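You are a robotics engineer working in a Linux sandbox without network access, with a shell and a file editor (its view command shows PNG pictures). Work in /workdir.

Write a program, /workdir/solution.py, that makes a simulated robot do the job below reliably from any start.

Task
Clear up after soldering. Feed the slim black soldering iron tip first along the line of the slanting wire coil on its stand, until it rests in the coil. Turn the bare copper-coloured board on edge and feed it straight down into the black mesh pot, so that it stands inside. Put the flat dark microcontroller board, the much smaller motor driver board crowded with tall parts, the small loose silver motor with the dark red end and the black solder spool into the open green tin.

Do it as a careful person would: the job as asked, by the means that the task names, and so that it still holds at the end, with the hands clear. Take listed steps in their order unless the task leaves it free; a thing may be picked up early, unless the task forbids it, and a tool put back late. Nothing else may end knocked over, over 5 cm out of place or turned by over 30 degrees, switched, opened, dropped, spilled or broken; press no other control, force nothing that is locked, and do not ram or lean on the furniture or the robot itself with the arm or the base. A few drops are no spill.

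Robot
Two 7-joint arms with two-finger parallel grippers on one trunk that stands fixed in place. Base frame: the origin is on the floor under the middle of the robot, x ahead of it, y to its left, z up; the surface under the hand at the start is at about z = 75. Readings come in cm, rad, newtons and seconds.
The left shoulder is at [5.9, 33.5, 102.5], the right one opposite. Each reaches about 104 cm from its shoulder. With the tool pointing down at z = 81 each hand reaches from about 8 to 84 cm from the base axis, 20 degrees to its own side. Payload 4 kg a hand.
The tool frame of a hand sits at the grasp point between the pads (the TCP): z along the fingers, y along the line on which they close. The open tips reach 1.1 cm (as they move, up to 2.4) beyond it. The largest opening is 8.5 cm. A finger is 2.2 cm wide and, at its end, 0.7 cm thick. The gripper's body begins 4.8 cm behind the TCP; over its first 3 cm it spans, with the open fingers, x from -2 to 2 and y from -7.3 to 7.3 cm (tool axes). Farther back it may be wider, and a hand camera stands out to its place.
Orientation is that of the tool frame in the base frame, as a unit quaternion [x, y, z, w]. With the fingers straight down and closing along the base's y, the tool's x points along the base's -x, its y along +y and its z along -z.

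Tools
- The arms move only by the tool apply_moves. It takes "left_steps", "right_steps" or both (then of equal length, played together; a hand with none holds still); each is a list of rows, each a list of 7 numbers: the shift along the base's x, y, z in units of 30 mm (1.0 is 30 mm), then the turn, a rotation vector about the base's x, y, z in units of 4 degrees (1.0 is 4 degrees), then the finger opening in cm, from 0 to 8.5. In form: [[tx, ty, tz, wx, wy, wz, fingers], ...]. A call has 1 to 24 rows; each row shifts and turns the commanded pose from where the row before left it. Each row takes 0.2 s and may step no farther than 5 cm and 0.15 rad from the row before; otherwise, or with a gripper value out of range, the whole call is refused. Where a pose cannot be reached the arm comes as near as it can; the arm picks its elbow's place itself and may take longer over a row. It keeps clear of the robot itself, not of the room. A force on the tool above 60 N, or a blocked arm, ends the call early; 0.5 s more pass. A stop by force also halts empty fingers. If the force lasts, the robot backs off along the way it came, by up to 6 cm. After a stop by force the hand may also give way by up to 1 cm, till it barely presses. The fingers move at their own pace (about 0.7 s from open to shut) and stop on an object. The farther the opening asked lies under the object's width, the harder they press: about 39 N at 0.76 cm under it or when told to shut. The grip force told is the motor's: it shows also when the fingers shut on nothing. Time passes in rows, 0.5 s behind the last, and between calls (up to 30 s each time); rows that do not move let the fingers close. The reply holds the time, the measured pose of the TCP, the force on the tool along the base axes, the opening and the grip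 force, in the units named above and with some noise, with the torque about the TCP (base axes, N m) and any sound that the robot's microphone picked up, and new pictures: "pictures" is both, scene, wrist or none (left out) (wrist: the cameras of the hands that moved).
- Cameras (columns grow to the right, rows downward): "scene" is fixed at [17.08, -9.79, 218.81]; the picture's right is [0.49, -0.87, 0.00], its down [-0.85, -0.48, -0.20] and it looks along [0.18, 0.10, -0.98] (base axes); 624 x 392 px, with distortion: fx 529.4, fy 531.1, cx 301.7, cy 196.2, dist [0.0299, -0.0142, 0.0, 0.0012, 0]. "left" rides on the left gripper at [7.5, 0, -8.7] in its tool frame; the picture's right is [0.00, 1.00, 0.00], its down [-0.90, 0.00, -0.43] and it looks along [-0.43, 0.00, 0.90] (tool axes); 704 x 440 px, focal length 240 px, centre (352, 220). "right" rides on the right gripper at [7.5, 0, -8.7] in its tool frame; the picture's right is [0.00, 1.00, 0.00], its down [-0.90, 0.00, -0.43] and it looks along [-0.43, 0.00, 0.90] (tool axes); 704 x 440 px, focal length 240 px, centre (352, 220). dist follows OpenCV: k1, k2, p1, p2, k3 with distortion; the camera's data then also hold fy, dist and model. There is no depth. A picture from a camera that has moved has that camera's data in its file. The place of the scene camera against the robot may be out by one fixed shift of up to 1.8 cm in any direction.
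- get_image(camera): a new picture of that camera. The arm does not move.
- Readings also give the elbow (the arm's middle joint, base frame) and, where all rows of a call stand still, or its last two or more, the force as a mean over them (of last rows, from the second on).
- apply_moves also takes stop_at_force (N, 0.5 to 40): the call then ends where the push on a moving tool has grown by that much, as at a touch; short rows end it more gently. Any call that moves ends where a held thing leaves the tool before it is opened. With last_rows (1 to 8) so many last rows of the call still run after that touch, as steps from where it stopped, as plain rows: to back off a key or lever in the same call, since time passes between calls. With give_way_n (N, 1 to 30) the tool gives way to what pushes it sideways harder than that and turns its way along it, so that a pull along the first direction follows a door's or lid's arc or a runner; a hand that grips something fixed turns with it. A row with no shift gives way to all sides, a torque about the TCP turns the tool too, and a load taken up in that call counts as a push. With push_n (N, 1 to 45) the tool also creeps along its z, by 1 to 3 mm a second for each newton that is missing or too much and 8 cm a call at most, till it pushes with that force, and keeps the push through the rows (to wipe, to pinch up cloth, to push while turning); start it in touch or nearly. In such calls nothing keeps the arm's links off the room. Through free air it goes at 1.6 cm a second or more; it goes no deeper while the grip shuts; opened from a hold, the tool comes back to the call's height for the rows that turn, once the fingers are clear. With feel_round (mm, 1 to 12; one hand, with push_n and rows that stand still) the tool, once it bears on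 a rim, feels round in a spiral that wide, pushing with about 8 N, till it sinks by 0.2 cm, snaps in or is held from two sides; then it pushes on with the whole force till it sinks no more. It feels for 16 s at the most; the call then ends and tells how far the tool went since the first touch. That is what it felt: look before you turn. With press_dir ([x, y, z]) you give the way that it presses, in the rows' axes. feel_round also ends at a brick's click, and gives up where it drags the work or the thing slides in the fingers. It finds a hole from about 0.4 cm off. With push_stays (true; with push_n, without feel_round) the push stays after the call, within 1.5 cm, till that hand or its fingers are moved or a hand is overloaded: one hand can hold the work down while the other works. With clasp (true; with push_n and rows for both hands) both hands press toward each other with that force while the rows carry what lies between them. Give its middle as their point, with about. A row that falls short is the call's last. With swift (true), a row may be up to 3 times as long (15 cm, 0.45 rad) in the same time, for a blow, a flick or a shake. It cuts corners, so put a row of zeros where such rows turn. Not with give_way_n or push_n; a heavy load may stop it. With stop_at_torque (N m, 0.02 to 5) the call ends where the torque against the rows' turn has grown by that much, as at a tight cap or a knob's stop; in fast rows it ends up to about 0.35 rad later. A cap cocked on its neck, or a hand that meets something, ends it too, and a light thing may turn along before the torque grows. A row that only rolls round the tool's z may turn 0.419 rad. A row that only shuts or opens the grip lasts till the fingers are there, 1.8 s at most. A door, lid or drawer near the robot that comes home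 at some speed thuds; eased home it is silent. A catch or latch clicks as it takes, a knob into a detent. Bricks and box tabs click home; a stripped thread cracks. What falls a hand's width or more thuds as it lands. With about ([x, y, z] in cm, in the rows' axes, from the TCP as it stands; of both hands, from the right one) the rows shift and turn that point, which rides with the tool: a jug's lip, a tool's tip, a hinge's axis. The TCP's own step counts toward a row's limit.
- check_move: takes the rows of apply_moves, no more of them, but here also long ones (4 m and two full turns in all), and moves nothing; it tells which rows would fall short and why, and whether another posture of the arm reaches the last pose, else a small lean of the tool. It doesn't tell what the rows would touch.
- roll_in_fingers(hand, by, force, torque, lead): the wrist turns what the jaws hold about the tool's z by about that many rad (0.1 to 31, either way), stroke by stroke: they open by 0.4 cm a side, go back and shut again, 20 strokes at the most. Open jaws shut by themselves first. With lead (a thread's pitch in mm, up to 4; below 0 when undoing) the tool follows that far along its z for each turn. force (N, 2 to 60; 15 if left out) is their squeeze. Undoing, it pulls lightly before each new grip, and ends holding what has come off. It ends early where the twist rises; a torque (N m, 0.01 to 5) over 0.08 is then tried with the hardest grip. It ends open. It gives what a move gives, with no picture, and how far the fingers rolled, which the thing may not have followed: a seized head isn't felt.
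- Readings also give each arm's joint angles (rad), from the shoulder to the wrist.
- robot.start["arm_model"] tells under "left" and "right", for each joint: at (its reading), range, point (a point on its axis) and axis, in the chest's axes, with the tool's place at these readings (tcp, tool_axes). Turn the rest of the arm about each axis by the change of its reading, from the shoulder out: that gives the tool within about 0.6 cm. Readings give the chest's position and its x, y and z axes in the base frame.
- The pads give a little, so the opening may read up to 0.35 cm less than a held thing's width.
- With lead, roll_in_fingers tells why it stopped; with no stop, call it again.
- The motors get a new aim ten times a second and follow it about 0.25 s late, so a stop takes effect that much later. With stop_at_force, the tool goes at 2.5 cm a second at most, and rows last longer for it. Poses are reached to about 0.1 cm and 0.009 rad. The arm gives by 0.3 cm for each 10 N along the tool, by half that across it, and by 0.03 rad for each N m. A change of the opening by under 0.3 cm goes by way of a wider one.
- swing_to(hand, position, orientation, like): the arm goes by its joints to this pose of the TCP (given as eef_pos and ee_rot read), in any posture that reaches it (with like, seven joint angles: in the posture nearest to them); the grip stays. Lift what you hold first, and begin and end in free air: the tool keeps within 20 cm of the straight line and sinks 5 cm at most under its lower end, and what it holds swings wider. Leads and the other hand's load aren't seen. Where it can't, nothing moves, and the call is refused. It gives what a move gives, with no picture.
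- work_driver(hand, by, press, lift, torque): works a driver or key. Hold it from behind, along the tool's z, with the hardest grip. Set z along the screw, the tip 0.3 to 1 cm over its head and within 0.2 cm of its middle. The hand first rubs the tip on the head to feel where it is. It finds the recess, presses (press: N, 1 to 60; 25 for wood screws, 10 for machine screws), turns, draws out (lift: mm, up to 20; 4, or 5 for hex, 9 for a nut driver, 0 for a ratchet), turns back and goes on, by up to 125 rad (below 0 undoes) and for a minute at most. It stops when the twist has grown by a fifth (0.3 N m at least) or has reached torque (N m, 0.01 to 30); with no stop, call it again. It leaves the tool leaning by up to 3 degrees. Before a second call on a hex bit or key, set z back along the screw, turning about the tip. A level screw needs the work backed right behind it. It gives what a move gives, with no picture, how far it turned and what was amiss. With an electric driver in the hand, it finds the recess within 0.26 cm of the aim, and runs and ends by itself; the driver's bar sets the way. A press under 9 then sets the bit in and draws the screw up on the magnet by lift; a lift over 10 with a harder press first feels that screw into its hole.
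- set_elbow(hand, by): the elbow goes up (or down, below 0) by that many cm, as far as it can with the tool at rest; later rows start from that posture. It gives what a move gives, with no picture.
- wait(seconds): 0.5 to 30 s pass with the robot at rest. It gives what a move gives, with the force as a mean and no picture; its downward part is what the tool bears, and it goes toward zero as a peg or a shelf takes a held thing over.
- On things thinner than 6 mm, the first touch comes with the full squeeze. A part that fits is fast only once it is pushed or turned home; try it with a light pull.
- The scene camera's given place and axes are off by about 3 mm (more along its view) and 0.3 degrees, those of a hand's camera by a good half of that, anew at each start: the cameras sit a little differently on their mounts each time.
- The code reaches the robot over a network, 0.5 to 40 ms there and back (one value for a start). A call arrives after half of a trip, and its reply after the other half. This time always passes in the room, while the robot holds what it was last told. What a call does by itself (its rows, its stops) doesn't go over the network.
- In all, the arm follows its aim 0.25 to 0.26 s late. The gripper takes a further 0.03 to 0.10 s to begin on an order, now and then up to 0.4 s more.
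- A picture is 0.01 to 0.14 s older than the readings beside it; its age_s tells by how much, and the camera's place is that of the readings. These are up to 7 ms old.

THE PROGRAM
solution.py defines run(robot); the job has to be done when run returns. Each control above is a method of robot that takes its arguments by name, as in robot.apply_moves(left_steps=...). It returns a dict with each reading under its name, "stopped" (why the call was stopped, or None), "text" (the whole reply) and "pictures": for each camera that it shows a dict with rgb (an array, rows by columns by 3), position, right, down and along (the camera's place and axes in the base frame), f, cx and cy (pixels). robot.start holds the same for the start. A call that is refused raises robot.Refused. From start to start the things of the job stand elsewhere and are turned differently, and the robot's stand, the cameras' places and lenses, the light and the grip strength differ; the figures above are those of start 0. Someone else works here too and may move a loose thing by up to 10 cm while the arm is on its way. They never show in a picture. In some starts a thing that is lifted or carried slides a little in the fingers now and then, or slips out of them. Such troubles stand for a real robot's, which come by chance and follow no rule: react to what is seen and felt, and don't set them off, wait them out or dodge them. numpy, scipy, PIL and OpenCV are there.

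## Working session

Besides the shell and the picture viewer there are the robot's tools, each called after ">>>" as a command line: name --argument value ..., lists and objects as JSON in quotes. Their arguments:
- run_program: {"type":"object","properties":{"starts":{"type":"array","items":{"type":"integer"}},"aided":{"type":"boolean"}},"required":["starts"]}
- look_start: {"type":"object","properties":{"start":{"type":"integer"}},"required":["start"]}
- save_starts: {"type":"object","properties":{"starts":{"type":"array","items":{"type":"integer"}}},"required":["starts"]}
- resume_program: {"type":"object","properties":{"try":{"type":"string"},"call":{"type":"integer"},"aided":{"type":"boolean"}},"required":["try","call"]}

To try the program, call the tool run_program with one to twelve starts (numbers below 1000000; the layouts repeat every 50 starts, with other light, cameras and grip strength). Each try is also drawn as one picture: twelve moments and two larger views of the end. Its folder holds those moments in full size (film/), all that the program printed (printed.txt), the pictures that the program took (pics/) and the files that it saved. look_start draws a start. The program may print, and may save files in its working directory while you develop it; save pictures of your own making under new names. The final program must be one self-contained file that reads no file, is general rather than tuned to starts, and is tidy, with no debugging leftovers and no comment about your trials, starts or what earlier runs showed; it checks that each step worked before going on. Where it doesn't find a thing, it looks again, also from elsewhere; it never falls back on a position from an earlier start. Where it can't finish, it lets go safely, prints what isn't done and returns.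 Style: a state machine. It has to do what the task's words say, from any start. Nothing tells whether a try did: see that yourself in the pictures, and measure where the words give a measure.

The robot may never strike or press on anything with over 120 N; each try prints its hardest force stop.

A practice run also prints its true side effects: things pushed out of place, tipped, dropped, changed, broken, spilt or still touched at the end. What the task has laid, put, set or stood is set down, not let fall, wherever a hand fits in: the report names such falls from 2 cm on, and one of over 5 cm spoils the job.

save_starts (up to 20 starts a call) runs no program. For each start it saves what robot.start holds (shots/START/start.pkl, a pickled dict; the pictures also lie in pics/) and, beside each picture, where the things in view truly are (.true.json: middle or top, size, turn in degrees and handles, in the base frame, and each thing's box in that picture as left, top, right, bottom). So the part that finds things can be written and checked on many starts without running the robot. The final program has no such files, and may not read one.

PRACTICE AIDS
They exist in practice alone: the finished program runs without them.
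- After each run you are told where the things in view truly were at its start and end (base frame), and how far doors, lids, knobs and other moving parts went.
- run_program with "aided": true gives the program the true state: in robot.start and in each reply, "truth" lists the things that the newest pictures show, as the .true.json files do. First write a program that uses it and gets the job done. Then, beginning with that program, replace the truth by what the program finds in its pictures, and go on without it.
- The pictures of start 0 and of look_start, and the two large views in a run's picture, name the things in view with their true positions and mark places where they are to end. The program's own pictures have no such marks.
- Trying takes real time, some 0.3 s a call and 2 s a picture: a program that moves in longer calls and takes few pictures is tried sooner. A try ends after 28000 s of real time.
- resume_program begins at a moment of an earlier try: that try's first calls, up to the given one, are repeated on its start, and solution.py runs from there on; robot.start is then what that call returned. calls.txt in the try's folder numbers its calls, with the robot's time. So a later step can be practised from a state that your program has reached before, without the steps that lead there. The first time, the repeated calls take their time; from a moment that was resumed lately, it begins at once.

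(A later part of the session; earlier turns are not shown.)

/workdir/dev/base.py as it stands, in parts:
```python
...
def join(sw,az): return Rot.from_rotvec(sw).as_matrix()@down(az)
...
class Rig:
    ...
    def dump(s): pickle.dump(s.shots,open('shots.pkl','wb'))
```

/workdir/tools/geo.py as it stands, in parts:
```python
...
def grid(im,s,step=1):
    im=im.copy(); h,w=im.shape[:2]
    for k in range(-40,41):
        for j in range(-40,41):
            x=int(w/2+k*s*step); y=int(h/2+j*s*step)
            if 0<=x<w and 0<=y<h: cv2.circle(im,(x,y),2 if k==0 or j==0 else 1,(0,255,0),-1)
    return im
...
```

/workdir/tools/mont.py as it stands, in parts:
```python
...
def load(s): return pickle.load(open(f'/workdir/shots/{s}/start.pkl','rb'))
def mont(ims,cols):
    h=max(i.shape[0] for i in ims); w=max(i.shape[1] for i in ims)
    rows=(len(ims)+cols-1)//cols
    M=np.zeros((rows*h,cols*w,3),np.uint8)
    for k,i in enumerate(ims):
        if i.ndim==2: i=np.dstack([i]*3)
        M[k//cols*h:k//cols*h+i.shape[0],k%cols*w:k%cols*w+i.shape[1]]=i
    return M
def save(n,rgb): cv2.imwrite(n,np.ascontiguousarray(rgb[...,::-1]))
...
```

View /workdir/v/a.png

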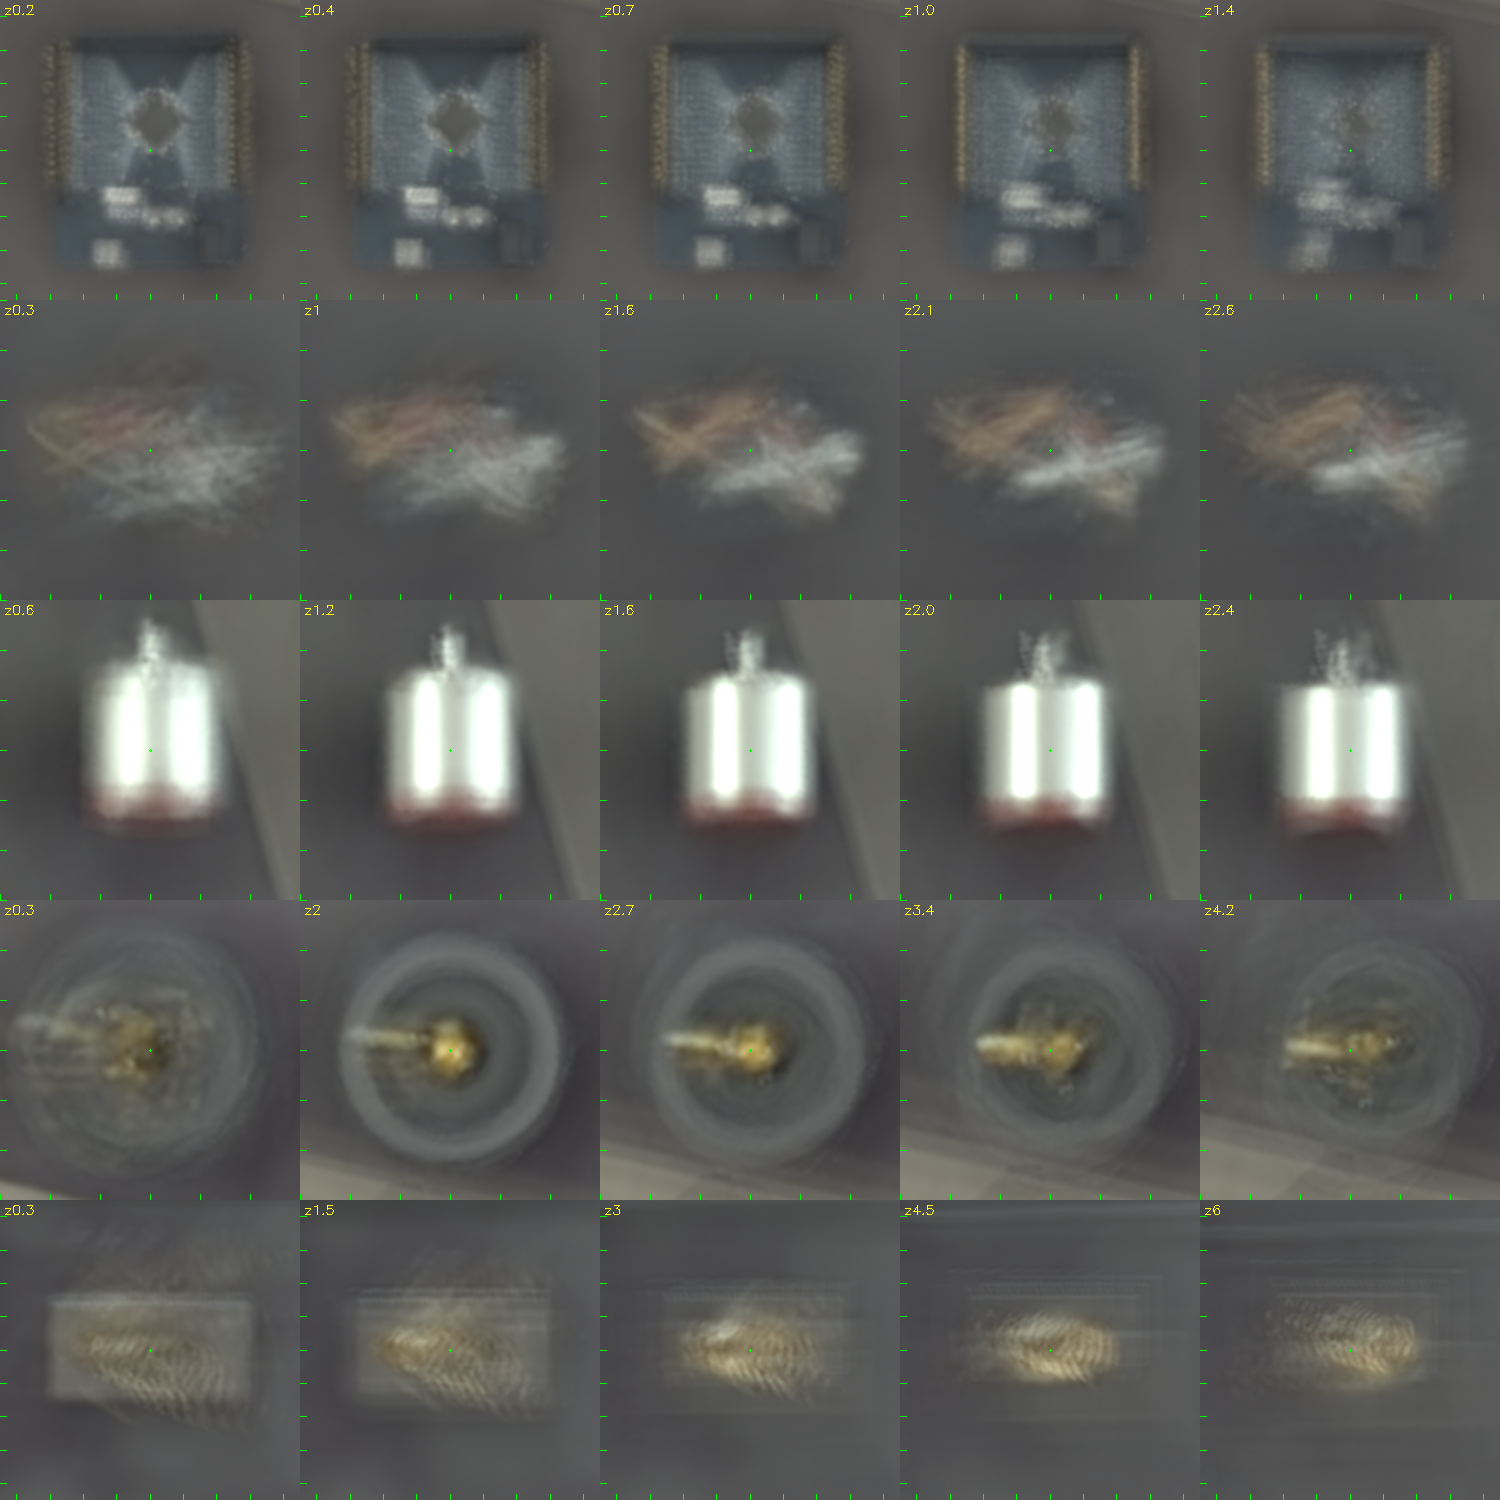

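```bash
mkdir -p /workdir/src && cd /workdir && cat > src/a_head.py <<'E'
"""Clears the bench after soldering.

The iron is fed into the coil of its stand, the copper board is stood in the mesh pot, and the
controller, the driver board, the motor and the spool are set into the tin. Everything is found
with the two hand cameras. Lengths are in cm, in the base frame; angles are in degrees unless
a name says otherwise.
"""
import itertools
from dataclasses import dataclass, field, replace

import cv2
import numpy as np
from scipy import ndimage
from scipy.optimize import least_squares, minimize
from scipy.spatial import cKDTree
from scipy.spatial.transform import Rotation

BENCH = 75.0                                    # height of the bench top
WORK_AREA = (28.0, -68.0, 92.0, 68.0)           # x0, y0, x1, y1 of all that the hands can reach
UP = np.array([0.0, 0.0, 1.0])


# ---------------------------------------------------------------- geometry

def unit(v):
    v = np.asarray(v, float)
    return v / np.linalg.norm(v)


def wrap(angle, period=360.0):
    return (angle + period / 2) % period - period / 2


def turn(axis, angle):
    """Rotation matrix for a turn about an axis."""
    return Rotation.from_rotvec(unit(axis) * np.radians(angle)).as_matrix()


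def heading(angle):
    return np.array([np.cos(np.radians(angle)), np.sin(np.radians(angle)), 0.0])


def bearing(v):
    return float(np.degrees(np.arctan2(v[1], v[0])))


def ramp(x, low, high):
    return np.clip((x - low) / (high - low), 0, 1)


@dataclass(frozen=True)
class Pose:
    p: np.ndarray
    R: np.ndarray = field(default_factory=lambda: np.eye(3))

    def __matmul__(self, other):
        return Pose(self.p + self.R @ other.p, self.R @ other.R)

    def inverse(self):
        return Pose(-self.R.T @ self.p, self.R.T)

    def apply(self, points):
        return np.asarray(points, float) @ self.R.T + self.p

    def local(self, points):
        return (np.asarray(points, float) - self.p) @ self.R

    def shifted(self, by):
        return Pose(self.p + by, self.R)

    def back(self, distance):
        """The pose drawn back along its own z."""
        return self.shifted(-distance * self.R[:, 2])

    def gap(self, other):
        """Distance and angle to another pose."""
        angle = Rotation.from_matrix(self.R.T @ other.R).magnitude()
        return float(np.linalg.norm(self.p - other.p)), float(np.degrees(angle))

    @property
    def yaw(self):
        return bearing(self.R[:, 0])


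def standing(x, y, yaw, z=BENCH):
    """Pose of a thing that rests on a level surface."""
    return Pose(np.array([x, y, z], float), turn(UP, yaw))


def pointing_down(azimuth, pitch=0.0, roll=0.0):
    """Tool axes with the camera side toward `azimuth`; a positive pitch tips the fingers that way."""
    x = heading(azimuth)
    level = np.column_stack([x, np.cross(-UP, x), -UP])
    return level @ turn([0, 1, 0], pitch) @ turn([1, 0, 0], roll)

E
cat > src/b_models.py <<'E'

# ---------------------------------------------------------------- what the things look like

@dataclass(frozen=True)
class Mark:
    """Points, at one height in a thing's own frame, where a cue is expected (or ruled out)."""
    cue: str
    z: float
    points: np.ndarray
    weight: float = 1.0
    normals: np.ndarray = None                  # directions across an edge, in rad
    absent: bool = False


def segment(a, b, spacing=0.12):
    count = max(2, int(np.linalg.norm(np.subtract(b, a)) / spacing))
    return np.linspace(a, b, count)


def edges(z, lines, weight=1.0, absent=False):
    parts = [segment(a, b) for a, b in lines]
    normals = [np.full(len(p), np.arctan2(*(p[-1] - p[0])[::-1]) + np.pi / 2) for p in parts]
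    return Mark('edge', z, np.vstack(parts), weight, np.concatenate(normals), absent)


def outline(x, y, corner=0.0):
    """The sides of a rectangle with these half sizes."""
    a, b = x - corner, y - corner
    return [((-a, y), (a, y)), ((-a, -y), (a, -y)), ((x, -b), (x, b)), ((-x, -b), (-x, b))]


def circle(radius, spacing=0.12):
    angles = np.linspace(0, 2 * np.pi, max(6, int(2 * np.pi * radius / spacing)), endpoint=False)
    return radius * np.column_stack([np.cos(angles), np.sin(angles)])


def rings(z, radii, weight=1.0):
    points = np.vstack([circle(r) for r in radii])
    return Mark('edge', z, points, weight, np.arctan2(points[:, 1], points[:, 0]))


def patch(cue, z, boxes, weight=1.0, absent=False):
    """A cue that fills boxes given as (x0, x1, y0, y1)."""
    points = []
    for x0, x1, y0, y1 in boxes:
        spacing = max(0.12, np.sqrt((x1 - x0) * (y1 - y0) / 600))
        xs, ys = (np.linspace(a, b, max(1, round((b - a) / spacing)) + 1) for a, b in ((x0, x1), (y0, y1)))
        points += itertools.product(xs, ys)
    return Mark(cue, z, np.array(points), weight, absent=absent)


def border(cue, z, x, y, weight=1.0, absent=False):
    """A cue along the sides of a rectangle with these half sizes."""
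    return Mark(cue, z, np.vstack([segment(a, b) for a, b in outline(x, y)]), weight, absent=absent)


def hoop(cue, z, radii, weight=1.0, absent=False):
    return Mark(cue, z, np.vstack([circle(r) for r in radii]), weight, absent=absent)


@dataclass(frozen=True)
class Model:
    """A thing in one of its resting positions; its frame is under its middle, on the surface."""
    name: str
    size: tuple
    marks: tuple
    period: float                               # turn after which it looks the same; 0 if round
    sure: float                                 # score from which a match counts
    round: bool = False

    @property
    def radius(self):
        return max(np.linalg.norm(m.points, axis=1).max() for m in self.marks)


COIL_SLANT = 55.0
COIL_AXIS = np.array([np.cos(np.radians(COIL_SLANT)), 0.0, np.sin(np.radians(COIL_SLANT))])
COIL_SEAT = np.array([-1.89, 0.0, 1.2])         # where the tip comes to rest, in the stand's frame
COIL_LENGTH = 5.7


def coil_slice(z, half):
    x = COIL_SEAT[0] + (z - COIL_SEAT[2]) / np.tan(np.radians(COIL_SLANT))
    return patch('brass', z, [(x - half, x + half, -half, half)], 0.5)


MODELS = [
    Model('tin', (17.0, 13.0, 5.0), (
        edges(5.0, outline(8.4, 6.4, 0.8)),
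        patch('green', 3.5, [(-8, 8, -6, 6)]),
        border('green', 5.0, 8.0, 6.0),
        border('green', 5.0, 9.1, 7.1, absent=True)), 180, 0.5),
    Model('board', (5.0, 6.6, 0.16), (
        edges(0.16, outline(2.5, 3.3)),
        patch('copper', 0.16, [(-2.3, 2.3, -3.1, 3.1)]),
        border('copper', 0.16, 2.3, 3.1),
        border('copper', 0.16, 2.9, 3.7, 2, absent=True)), 180, 0.5),
    Model('pot', (8.0, 8.0, 9.8), (
        rings(9.8, (3.72, 4.0), 3),
        rings(0.3, (3.75, 3.95)),
        hoop('coloured', 9.8, (3.86,), 2, absent=True)), 0, 0.3, round=True),
    Model('stand', (6.0, 3.0, 6.4), (
        edges(0.3, outline(3.0, 1.5)),
        coil_slice(2.0, 0.4), coil_slice(3.5, 0.5), coil_slice(4.5, 0.6), coil_slice(5.6, 0.6),
        border('brass', 4.0, 3.4, 2.2, 2, absent=True)), 360, 0.3),
    Model('iron', (12.5, 1.3, 1.3), (
        edges(0.65, [((-6.0, 0.66), (3.3, 0.66))], 0.7),
        edges(0.65, [((-6.0, -0.66), (3.3, -0.66))], 0.7),
        edges(0.65, [((3.9, y), (5.8, y)) for y in (-0.22, 0.22)]),
        edges(0.65, [((6.6, y), (8.0, y)) for y in (-0.6, -0.2, 0.2, 0.6)], absent=True),
        edges(0.65, [((-8.0, y), (-6.7, y)) for y in (-0.6, -0.2, 0.2, 0.6)], absent=True),
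        edges(0.65, [((-6.0, y), (6.0, y)) for y in (-1.3, 1.3)], absent=True),
        patch('white', 0.65, [(3.75, 6.1, -0.1, 0.1)]),
        patch('coloured', 0.65, [(-6.0, 6.0, -0.3, 0.3)], 2, absent=True)), 360, 0.3),
    Model('controller', (5.6, 6.9, 1.4), (
        edges(0.3, outline(2.8, 3.45)),
        patch('blue', 0.3, [(-2.5, 2.5, -3.3, 2.9)]),
        border('blue', 0.3, 3.3, 3.95, 2, absent=True),
        patch('brass', 1.05, [(-2.7, -2.55, -1.1, 3.1)], 0.4),
        patch('brass', 1.05, [(2.55, 2.7, -1.1, 3.1)], 0.4),
        patch('white', 0.5, [(-1.25, -0.45, -1.55, -1.25), (-0.2, 1.0, -2.15, -1.85),
                             (-1.5, -1.0, -3.3, -2.8)], 0.4)), 360, 0.3),
    Model('driver', (4.4, 2.4, 2.7), (
        patch('busy', 1.6, [(-2.0, 2.0, -1.1, 1.1)], 2),
        border('busy', 1.6, 2.9, 1.9, 2, absent=True),
        patch('brass', 1.9, [(-2.0, -0.9, -0.2, 0.6), (-1.2, 0.3, 0.3, 1.0)]),
        patch('white', 1.9, [(-0.7, 0.8, -0.8, -0.3), (0.6, 2.1, -0.4, 0.3)]),
        patch('dark', 1.6, [(-2.0, 2.0, -1.1, 1.1)], 0.5)), 360, 0.3),
    Model('motor', (2.4, 2.8, 2.4), (
        edges(1.3, [((-1.22, -1.3), (-1.22, 1.3)), ((1.22, -1.3), (1.22, 1.3))]),
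        patch('white', 1.8, [(-1.1, 1.1, -0.9, 1.25)]),
        patch('red', 1.8, [(-1.1, 1.1, -1.45, -1.1)], 0.7),
        patch('white', 1.3, [(-0.1, 0.1, 1.6, 2.2)], 0.3),
        patch('white', 1.5, [(-1.9, -1.6, -1.5, 1.5), (1.6, 1.9, -1.5, 1.5), (-1.2, 1.2, -2.0, -1.5)],
              2, absent=True)), 360, 0.3),
    Model('spool', (4.4, 4.4, 3.4), (
        rings(2.05, (2.17,)),
        rings(2.05, (1.62,)),
        hoop('brass', 2.2, (0.12, 0.3), 0.7),
        hoop('dark', 2.05, (1.2, 1.9), 1.5),
        hoop('brass', 2.05, (1.2, 1.9), 2, absent=True)), 0, 0.3, round=True),
]

E
cat > src/c_vision.py <<'E'

# ---------------------------------------------------------------- pictures

class View:
    """A hand camera's picture, in log colours relative to the bench, with the camera's pose."""

    def __init__(self, picture, mount, bench_colour):
        u, _, v = np.linalg.svd(np.column_stack([picture[k] for k in ('right', 'down', 'along')]))
        self.nominal = Pose(np.array(picture['position'], float), u @ v)
        self.pose = self.nominal @ mount
        self.K = np.array([[picture['f'], 0, picture['cx'] - 0.5], [0, picture['f'], picture['cy'] - 0.5], [0, 0, 1]])
        self.rgb = picture['rgb']
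        self.image = np.log(self.rgb / bench_colour + 0.15).astype(np.float32) - np.float32(np.log(1.15))
        self.free = np.zeros(self.rgb.shape[:2], np.float32)     # pixels that the gripper never hides
        self.free[2:236, 2:-2] = 1

    def project(self, points):
        q = self.pose.local(points) @ self.K.T
        return q[..., :2] / np.maximum(q[..., 2:], 1e-3)

    def rays(self, pixels, pose=None):
        return np.column_stack([pixels, np.ones(len(pixels))]) @ np.linalg.inv(self.K).T @ (pose or self.pose).R.T

    def hit(self, pixels, z, pose=None):
        """Where the rays through these pixels meet a level plane."""
        pose = pose or self.pose
        rays = self.rays(pixels, pose)
        return pose.p + rays * ((z - pose.p[2]) / rays[:, 2:])

    def sees(self, point, margin=0):
        u, v = self.project(point)
        return margin < u < self.free.shape[1] - margin and margin < v < 236 - margin

    def homography(self, z):
        """Maps (x, y, 1) on a level plane to pixels."""
        return self.K @ self.pose.R.T @ np.column_stack([[1, 0, 0], [0, 1, 0], z * UP - self.pose.p])

    def flatten(self, z, grid):
        """The picture laid on a level plane, and how far each cell of it is to be trusted."""
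        to_pixels = self.homography(z) @ grid.matrix
        flags = cv2.WARP_INVERSE_MAP | cv2.INTER_LINEAR
        image = cv2.warpPerspective(self.image, to_pixels, grid.shape[::-1], flags=flags, borderMode=cv2.BORDER_REPLICATE)
        free = cv2.warpPerspective(self.free, to_pixels, grid.shape[::-1], flags=flags)
        dx, dy, dz = grid.xs[None, :] - self.pose.p[0], grid.ys[:, None] - self.pose.p[1], z - self.pose.p[2]
        ahead = dx * self.pose.R[0, 2] + dy * self.pose.R[1, 2] + dz * self.pose.R[2, 2] > 0
        steep = -dz / np.sqrt(dx ** 2 + dy ** 2 + dz ** 2)
        return image, (free * ahead * ramp(steep, 0.62, 0.95)).astype(np.float32)


class Grid:
    """Cells on a level plane; columns run along x, rows along y."""

    def __init__(self, x0, y0, x1, y1, per_cm):
        self.origin, self.per_cm = np.array([x0, y0], float), per_cm
        self.xs = x0 + np.arange(int((x1 - x0) * per_cm)) / per_cm
        self.ys = y0 + np.arange(int((y1 - y0) * per_cm)) / per_cm
        self.shape = len(self.ys), len(self.xs)
        self.matrix = np.array([[1 / per_cm, 0, x0], [0, 1 / per_cm, y0], [0, 0, 1]])

    def sample(self, image, points):
        cells = ((np.asarray(points)[:, :2] - self.origin) * self.per_cm).T[::-1]
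        return ndimage.map_coordinates(image, cells, order=1, mode='nearest')


def bench_colour(picture):
    """The usual colour of the bench in a picture that looks down on it."""
    view = View(picture, Pose(np.zeros(3)), 40.0)
    pixels = np.mgrid[8:700:8, 8:230:8].reshape(2, -1).T
    x, y = view.hit(pixels, BENCH).T[:2]
    on = (x > 48) & (x < 72) & (abs(y) < 45)
    return view.rgb[pixels[on, 1], pixels[on, 0]]


def cue_maps(image, trust, per_cm):
    """How much each cell of a flattened picture looks like each of the things' materials."""
    def top_hat(x, width):
        side = int(width * per_cm) | 1
        return cv2.morphologyEx(x, cv2.MORPH_TOPHAT, np.ones((side, side), np.uint8))

    light = image.mean(axis=2)
    soft = cv2.GaussianBlur(image, (0, 0), 0.06 * per_cm)
    a, b = soft[..., 0] - soft[..., 1], soft[..., 2] - soft[..., 1]
    smooth = cv2.GaussianBlur(light, (0, 0), 0.05 * per_cm + 0.2)
    gx, gy = (cv2.Scharr(smooth, cv2.CV_32F, *d) for d in ((1, 0), (0, 1)))
    energy = gx * gx + gy * gy
    quiet = max(np.median(energy[trust > 0]), 1e-6)
    edge = energy + 8 * quiet
    chroma = np.hypot(a, b)
    return {
        'edge': (gx * gx - gy * gy) / edge,
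        'edge45': 2 * gx * gy / edge,
        'busy': ramp(np.sqrt(energy) * per_cm / 32, 0.4, 1.6),
        'green': ramp(-a, 0.06, 0.14) * ramp(-b, 0.12, 0.25),
        'copper': ramp(a, 0.08, 0.18) * ramp(-b, 0.2, 0.32) * ramp(light, 0.45, 0.8),
        'blue': ramp(b - a, 0.06, 0.18) * ramp(b, -0.1, -0.02),
        'red': ramp(a, 0.08, 0.3) * ramp(a + b, 0.0, 0.15),
        'brass': ramp(top_hat(a - b, 2.4), 0.12, 0.45) * ramp(a - b, 0.1, 0.35),
        'white': ramp(top_hat(light, 3.4), 0.3, 0.8) * ramp(light, 0.2, 0.6) * ramp(chroma, 0.3, 0.18),
        'dark': ramp(light, 0.75, 0.3),
        'coloured': ramp(chroma, 0.15, 0.3)}


@dataclass(frozen=True)
class Match:
    model: Model
    pose: Pose
    score: float

    @property
    def sure(self):
        return self.score >= self.model.sure


class Evidence:
    """Cues from several views, fused on level planes, and the search for things in them."""

    def __init__(self, views, area, per_cm):
        self.views, self.grid, self.planes = views, Grid(*area, per_cm), {}

    def plane(self, z):
        z = round(z, 2)
        if z not in self.planes:
            total = np.full(self.grid.shape, 0.1, np.float32)
            sums = {}
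            for view in self.views:
                image, trust = view.flatten(z, self.grid)
                x, y, w, h = cv2.boundingRect((trust > 0).astype(np.uint8))
                if min(w, h) < 4:
                    continue
                part = np.s_[y:y + h, x:x + w]
                total[part] += trust[part]
                for cue, value in cue_maps(image[part], trust[part], self.grid.per_cm).items():
                    sums.setdefault(cue, np.zeros_like(total))[part] += value * trust[part]
            self.planes[z] = {cue: value / total for cue, value in sums.items()}
        return self.planes[z]

    @staticmethod
    def terms(mark, yaw):
        """A mark turned by yaw: its points and, for each cue map, the points' weights."""
        points = mark.points @ turn(UP, yaw)[:2, :2].T
        share = np.full(len(points), 1 / len(points))
        if mark.normals is None:
            return points, {mark.cue: share}
        double = 2 * (mark.normals + np.radians(yaw))
        return points, {'edge': share * np.cos(double), 'edge45': share * np.sin(double)}

    @staticmethod
    def combine(marks, values):
        """Weighted geometric mean over the expected marks, lowered by those that should be absent."""
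        norm = sum(m.weight for m in marks if not m.absent)
        logs = [m.weight * np.log(np.clip(1 - v if m.absent else v + 0.02, 0.02, 1)) for m, v in zip(marks, values)]
        return np.exp(sum(logs) / norm)

    def values(self, model, x, y, yaw, floor):
        values = []
        for mark in model.marks:
            points, weights = self.terms(mark, yaw)
            plane = self.plane(floor + mark.z)
            values.append(sum(self.grid.sample(plane[c], points + (x, y)) @ w for c, w in weights.items() if c in plane))
        return values

    def polish(self, model, x, y, yaw, floor):
        lever = np.radians(model.radius)

        def cost(v):
            return -self.combine(model.marks, self.values(model, v[0], v[1], v[2] / lever, floor))

        start = np.array([x, y, yaw * lever])
        simplex = np.vstack([start, start + 0.15 * np.eye(3)])
        best = minimize(cost, start, method='Nelder-Mead', options=dict(initial_simplex=simplex, xatol=0.004, fatol=1e-4))
        return Match(model, standing(best.x[0], best.x[1], best.x[2] / lever, floor), -best.fun)

    def search(self, model, floor=BENCH, count=1, allowed=None):
        """The best matches of a model, the best first."""
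        skip = max(1, round(self.grid.per_cm / 4))
        per_cm = self.grid.per_cm / skip
        coarse = {}
        for mark in model.marks:
            for cue, image in self.plane(floor + mark.z).items():
                if cue.startswith(mark.cue):
                    coarse[cue, mark.z] = cv2.GaussianBlur(image, (0, 0), 0.4 * skip)[::skip, ::skip].copy()
        if not coarse:
            return []
        steps = max(1, int(np.radians(model.period) * model.radius / 0.6))
        best = best_yaw = 0
        for yaw in np.arange(steps) * model.period / steps:
            values = []
            for mark in model.marks:
                points, weights = self.terms(mark, yaw)
                cells = np.round(points * per_cm).astype(int)
                half = abs(cells).max()
                value = 0
                for cue, weight in weights.items():
                    kernel = np.zeros((2 * half + 1, 2 * half + 1), np.float32)
                    np.add.at(kernel, (cells[:, 1] + half, cells[:, 0] + half), weight)
                    value = value + cv2.filter2D(coarse.get((cue, mark.z), 0 * next(iter(coarse.values()))), -1, kernel,
                                                 borderType=cv2.BORDER_CONSTANT)
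                values.append(value)
            score = self.combine(model.marks, values)
            best_yaw, best = np.where(score > best, yaw, best_yaw), np.maximum(score, best)
        xs, ys = np.meshgrid(self.grid.xs[::skip], self.grid.ys[::skip])
        if allowed is not None:
            best = best * allowed(xs, ys)
        matches = []
        for _ in range(count + 1):
            peak = np.unravel_index(best.argmax(), best.shape)
            if best[peak] > 0:
                matches.append(self.polish(model, xs[peak], ys[peak], best_yaw[peak], floor))
            best = best * (np.hypot(xs - xs[peak], ys - ys[peak]) > 2.5)
        return sorted(matches, key=lambda m: -m.score)[:count]

E
cat > tools/eye.py <<'E'
import numpy as np,time,sys
from tools.dat import *
src=''.join(open(f'/workdir/src/{n}.py').read() for n in('a_head','b_models','c_vision'))
exec(compile(src,'src','exec'))
TR={'tin':'battery tin','board':'copper perfboard','pot':'pen pot','stand':'iron stand','iron':'cordless soldering iron','controller':'microcontroller board','driver':'motor driver board','motor':'small brushed motor','spool':'solder spool'}
def tpose(T,n):
    t=T[TR[n]]; return t['centre'][0],t['centre'][1],t['yaw']+(90 if n=='iron' else 0)
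def err(m,T):
    x,y,a=tpose(T,m.model.name); return np.hypot(m.pose.p[0]-x,m.pose.p[1]-y),(wrap(m.pose.yaw-a,m.model.period) if m.model.period else 0)
I=Pose(np.zeros(3))
np.set_printoptions(precision=2,suppress=True,linewidth=200)
E
cat > tools/e1.py <<'E'
from tools.eye import *
for r in sys.argv[1:]:
    L=log(r); T=L[-1]['truth']
    col={h:np.median(np.vstack([bench_colour(s['pic']) for s in L if s['cam']==h and s['tag']=='survey']),0) for h in('left','right')}
    V=[View(s['pic'],I,col[s['cam']]) for s in L]
    t0=time.time(); E=Evidence([v for v,s in zip(V,L) if s['tag']=='survey'],WORK_AREA,6); print(r)
    for M in MODELS:
        ms=E.search(M,count=2); m=ms[0]
        x,y,a=tpose(T,M.name)
        C=Evidence([v for v,s in zip(V,L) if s['tag']==TR[M.name]],(x-M.radius-4,y-M.radius-4,x+M.radius+4,y+M.radius+4),12); c=C.search(M)[0]
        print(f'{M.name:10s} {m.score:.2f} e {err(m,T)[0]:.2f} {err(m,T)[1]:5.1f} | 2nd {ms[1].score:.2f} {ms[1].pose.p[:2].round()} ',np.array(E.values(M,x,y,a,75)),f'|| {c.score:.2f} e {err(c,T)[0]:.2f} {err(c,T)[1]:5.1f}',np.array(C.values(M,*c.pose.p[:2],c.pose.yaw,75)))
    print(time.time()-t0)
E
python3 -m tools.e1 014_start2 014_start21
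```

```text
014_start2
tin        0.84 e 0.40  -0.2 | 2nd 0.84 [47. 23.]  [0.7  0.99 0.99 0.27] || 0.88 e 0.23  -0.2 [0.75 0.94 0.92 0.  ]
board      0.95 e 0.42   0.5 | 2nd 0.95 [ 53. -24.]  [0.45 0.94 0.72 0.18] || 0.87 e 0.26   0.4 [0.72 0.94 0.89 0.  ]
pot        0.35 e 0.48   0.0 | 2nd 0.12 [ 71. -58.]  [0.16 0.28 0.  ] || 0.50 e 0.28   0.0 [0.52 0.39 0.02]
stand      0.66 e 0.50   0.0 | 2nd 0.43 [ 79. -48.]  [0.42 0.73 0.73 0.71 0.52 0.01] || 0.67 e 0.21  -0.0 [0.49 0.73 0.78 0.79 0.69 0.  ]
iron       0.53 e 0.47  -0.5 | 2nd 0.40 [ 69. -60.]  [ 0.44  0.25  0.48 -0.01  0.    0.14  0.11  0.  ] || 0.72 e 0.21 179.9 [ 0.62  0.46  0.91  0.02 -0.01  0.11  0.89  0.  ]
controller 0.47 e 0.37   0.2 | 2nd 0.27 [78. 54.]  [0.22 0.71 0.07 0.18 0.23 0.57] || 0.56 e 0.29   0.2 [0.42 0.76 0.05 0.43 0.62 0.62]
driver     0.58 e 48.17 -80.0 | 2nd 0.56 [ 81. -37.]  [0.49 0.05 0.34 0.49 0.7 ] || 0.63 e 0.23  -1.0 [0.62 0.   0.61 0.57 0.65]
motor      0.80 e 0.18   0.0 | 2nd 0.31 [77. 52.]  [0.69 0.81 0.62 0.93 0.  ] || 0.81 e 0.20  -1.0 [0.86 0.88 0.58 0.87 0.  ]
spool      0.83 e 0.27   0.0 | 2nd 0.35 [78. 65.]  [0.49 0.44 0.96 0.98 0.06] || 0.87 e 0.21   0.0 [0.81 0.75 0.95 0.95 0.03]
69.92138600349426
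014_start21
tin        0.85 e 0.21   0.5 | 2nd 0.85 [56. 21.]  [0.74 0.98 0.97 0.22] || 0.89 e 0.23   1.2 [0.77 0.94 0.92 0.  ]
board      0.91 e 0.12  -0.2 | 2nd 0.91 [ 49. -29.]  [0.81 0.97 0.87 0.01] || 0.93 e 0.07  -0.3 [0.84 0.94 0.94 0.  ]
pot        0.61 e 0.13   0.0 | 2nd 0.13 [49. 32.]  [0.58 0.52 0.  ] || 0.50 e 0.01   0.0 [0.5  0.44 0.  ]
stand      0.69 e 0.17  -0.0 | 2nd 0.33 [81. 64.]  [0.47 0.8  0.8  0.81 0.71 0.01] || 0.82 e 0.14   0.1 [0.77 0.75 0.82 0.85 0.82 0.  ]
iron       0.60 e 0.21   0.4 | 2nd 0.44 [ 79. -60.]  [ 0.59  0.68  0.54 -0.04 -0.01  0.08  0.38  0.02] || 0.70 e 0.09 179.6 [ 0.56  0.41  0.91 -0.04 -0.01  0.11  0.93  0.  ]
controller 0.48 e 0.09  -0.4 | 2nd 0.48 [ 54. -18.]  [0.36 0.71 0.02 0.29 0.35 0.55] || 0.60 e 0.09   1.6 [0.44 0.74 0.   0.56 0.51 0.72]
driver     0.60 e 0.13  -2.2 | 2nd 0.58 [66. 49.]  [0.56 0.02 0.58 0.57 0.7 ] || 0.63 e 0.20  -1.0 [0.62 0.01 0.63 0.6  0.61]
motor      0.80 e 0.20  -2.0 | 2nd 0.25 [55. -2.]  [0.76 0.82 0.59 0.54 0.  ] || 0.81 e 0.13  -0.4 [0.85 0.85 0.62 0.9  0.  ]
spool      0.80 e 0.23   0.0 | 2nd 0.32 [67. -7.]  [0.53 0.44 0.98 0.97 0.07] || 0.85 e 0.14   0.0 [0.78 0.73 0.95 0.93 0.04]
68.35966348648071
```

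```bash
cd /workdir && cat >> src/c_vision.py <<'E'

def calibrate(views, centre):
    """How a camera sits on its mount, from the bench's grain seen by it from several sides."""
    per_cm, half, slack = 14, 20, 11
    grid = Grid(centre[0] - 22, centre[1] - 22, centre[0] + 22, centre[1] + 22, per_cm)
    flats = []
    for view in views:
        image, trust = view.flatten(BENCH, grid)
        light = image.mean(axis=2)
        inside = cv2.erode((trust > 0.3).astype(np.uint8), np.ones((2 * (half + slack) + 1,) * 2, np.uint8), borderValue=0)
        flats.append((cv2.GaussianBlur(light, (0, 0), 1.4) - cv2.GaussianBlur(light, (0, 0), 7), inside))
    pairs = []
    for i, j in itertools.combinations(range(len(views)), 2):
        found = []
        for row, col in np.argwhere((flats[i][1] & flats[j][1])[::half, ::half]) * half:
            wide = half + slack
            piece = flats[i][0][row - half:row + half + 1, col - half:col + half + 1]
            fit = cv2.matchTemplate(flats[j][0][row - wide:row + wide + 1, col - wide:col + wide + 1], piece, cv2.TM_CCOEFF_NORMED)
            _, top, _, (u, v) = cv2.minMaxLoc(fit)
            if piece.std() < 0.06 and top > 0.7 and 0 < min(u, v) and max(u, v) < 2 * slack:
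                du, dv = ((a - b) / (2 * (a + b - 2 * top)) for a, b in (fit[v, [u - 1, u + 1]], fit[[v - 1, v + 1], u]))
                here = np.array([grid.xs[col], grid.ys[row], BENCH])
                there = here + np.array([u + du - slack, v + dv - slack, 0]) / per_cm
                found.append((views[i].project(here), views[j].project(there)))
        if found:
            pairs.append((views[i], views[j], np.array(found)))

    def mount(d):
        return Pose(d[:3], Rotation.from_rotvec(d[3:]).as_matrix())

    def misfit(d):
        gaps = [a.hit(px[:, 0], BENCH, a.nominal @ mount(d)) - b.hit(px[:, 1], BENCH, b.nominal @ mount(d)) for a, b, px in pairs]
        return np.concatenate([g[:, :2].ravel() for g in gaps] + [d[:3] * 0.2, d[3:] * 10])

    fit = least_squares(misfit, np.zeros(6), loss='soft_l1', f_scale=0.03)
    return mount(fit.x), sum(len(px) for _, _, px in pairs)

E
cat >> tools/eye.py <<'E'
import os,pickle
def prep(r,verbose=False):
    L=log(r); T=L[-1]['truth']
    col={h:np.median(np.vstack([bench_colour(s['pic']) for s in L if s['cam']==h and s['tag']=='survey']),0) for h in('left','right')}
    f=f'/workdir/runs/{r}/mount.pkl'
    if not os.path.exists(f) or verbose:
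        M={}
        for h,ns in(('left',['iron stand','cordless soldering iron']),('right',['pen pot','copper perfboard'])):
            vs=[View(s['pic'],I,col[h]) for s in L if s['cam']==h and s['tag'] in ns]
            t0=time.time(); m,n=calibrate(vs,np.mean([T[k]['centre'] for k in ns],0)); M[h]=(m.p,m.R)
            if verbose: print(r,h,len(vs),n,m.p,np.degrees(Rotation.from_matrix(m.R).as_rotvec()),time.time()-t0)
        pickle.dump(M,open(f,'wb'))
    M=pickle.load(open(f,'rb'))
    return L,T,[View(s['pic'],Pose(*M[s['cam']]),col[s['cam']]) for s in L]
E
cat > tools/e2.py <<'E'
from tools.eye import *
D=[prep(r,True) for r in ['014_start2','014_start9','014_start21','014_start33']]
def obj(v,T,n,z,w,h,ppc):
    x,y,a=tpose(T,n); P=standing(x,y,a)
    gx,gy=np.meshgrid((np.arange(int(w*ppc))+.5)/ppc-w/2,h/2-(np.arange(int(h*ppc))+.5)/ppc)
    q=v.project(P.apply(np.dstack([gx,gy,gx*0+z]))).astype(np.float32)
    im=cv2.remap(v.image,q[...,0],q[...,1],cv2.INTER_CUBIC); im=np.clip(90+im*90,0,255).astype(np.uint8)
    for k in range(-8,9):
        X=int((w/2+k)*ppc); Y=int((h/2+k)*ppc); cv2.line(im,(X,0),(X,4+4*(k==0)),(0,255,0)); cv2.line(im,(0,Y),(4+4*(k==0),Y),(0,255,0))
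    return im
A=[obj(v,T,'iron',0.65,15,3,60) for L,T,V in D for s,v in zip(L,V) if s['tag']==TR['iron']]
B=[obj(v,T,'driver',1.9,6,4.5,75) for L,T,V in D for s,v in zip(L,V) if s['tag']==TR['driver']]
save('v/a.png',np.vstack([mont(A,2),mont(B,4)]))
E
python3 -m tools.e2
```

```text
014_start2 left 4 112 [ 0.1  -0.03  0.08] [-0.1   0.26  0.01] 1.1142396926879883
014_start2 right 4 92 [0.2  0.01 0.13] [-0.09  0.15 -0.06] 0.9938616752624512
014_start9 left 4 443 [ 0.04  0.05 -0.24] [-0.06 -0.09  0.19] 2.7523462772369385
014_start9 right 4 127 [ 0.   -0.07 -0.38] [-0.18 -0.06  0.03] 1.3990790843963623
014_start21 left 4 382 [ 0.06 -0.07 -0.01] [-0.4  -0.33 -0.01] 2.509420156478882
014_start21 right 4 149 [ 0.11  0.16 -0.05] [ 0.28  0.07 -0.12] 1.4994421005249023
014_start33 left 4 263 [0.18 0.1  0.15] [-0.16 -0.06  0.14] 1.8522443771362305
014_start33 right 4 156 [-0.01  0.16  0.18] [ 0.26 -0.16 -0.1 ] 1.4764580726623535
```

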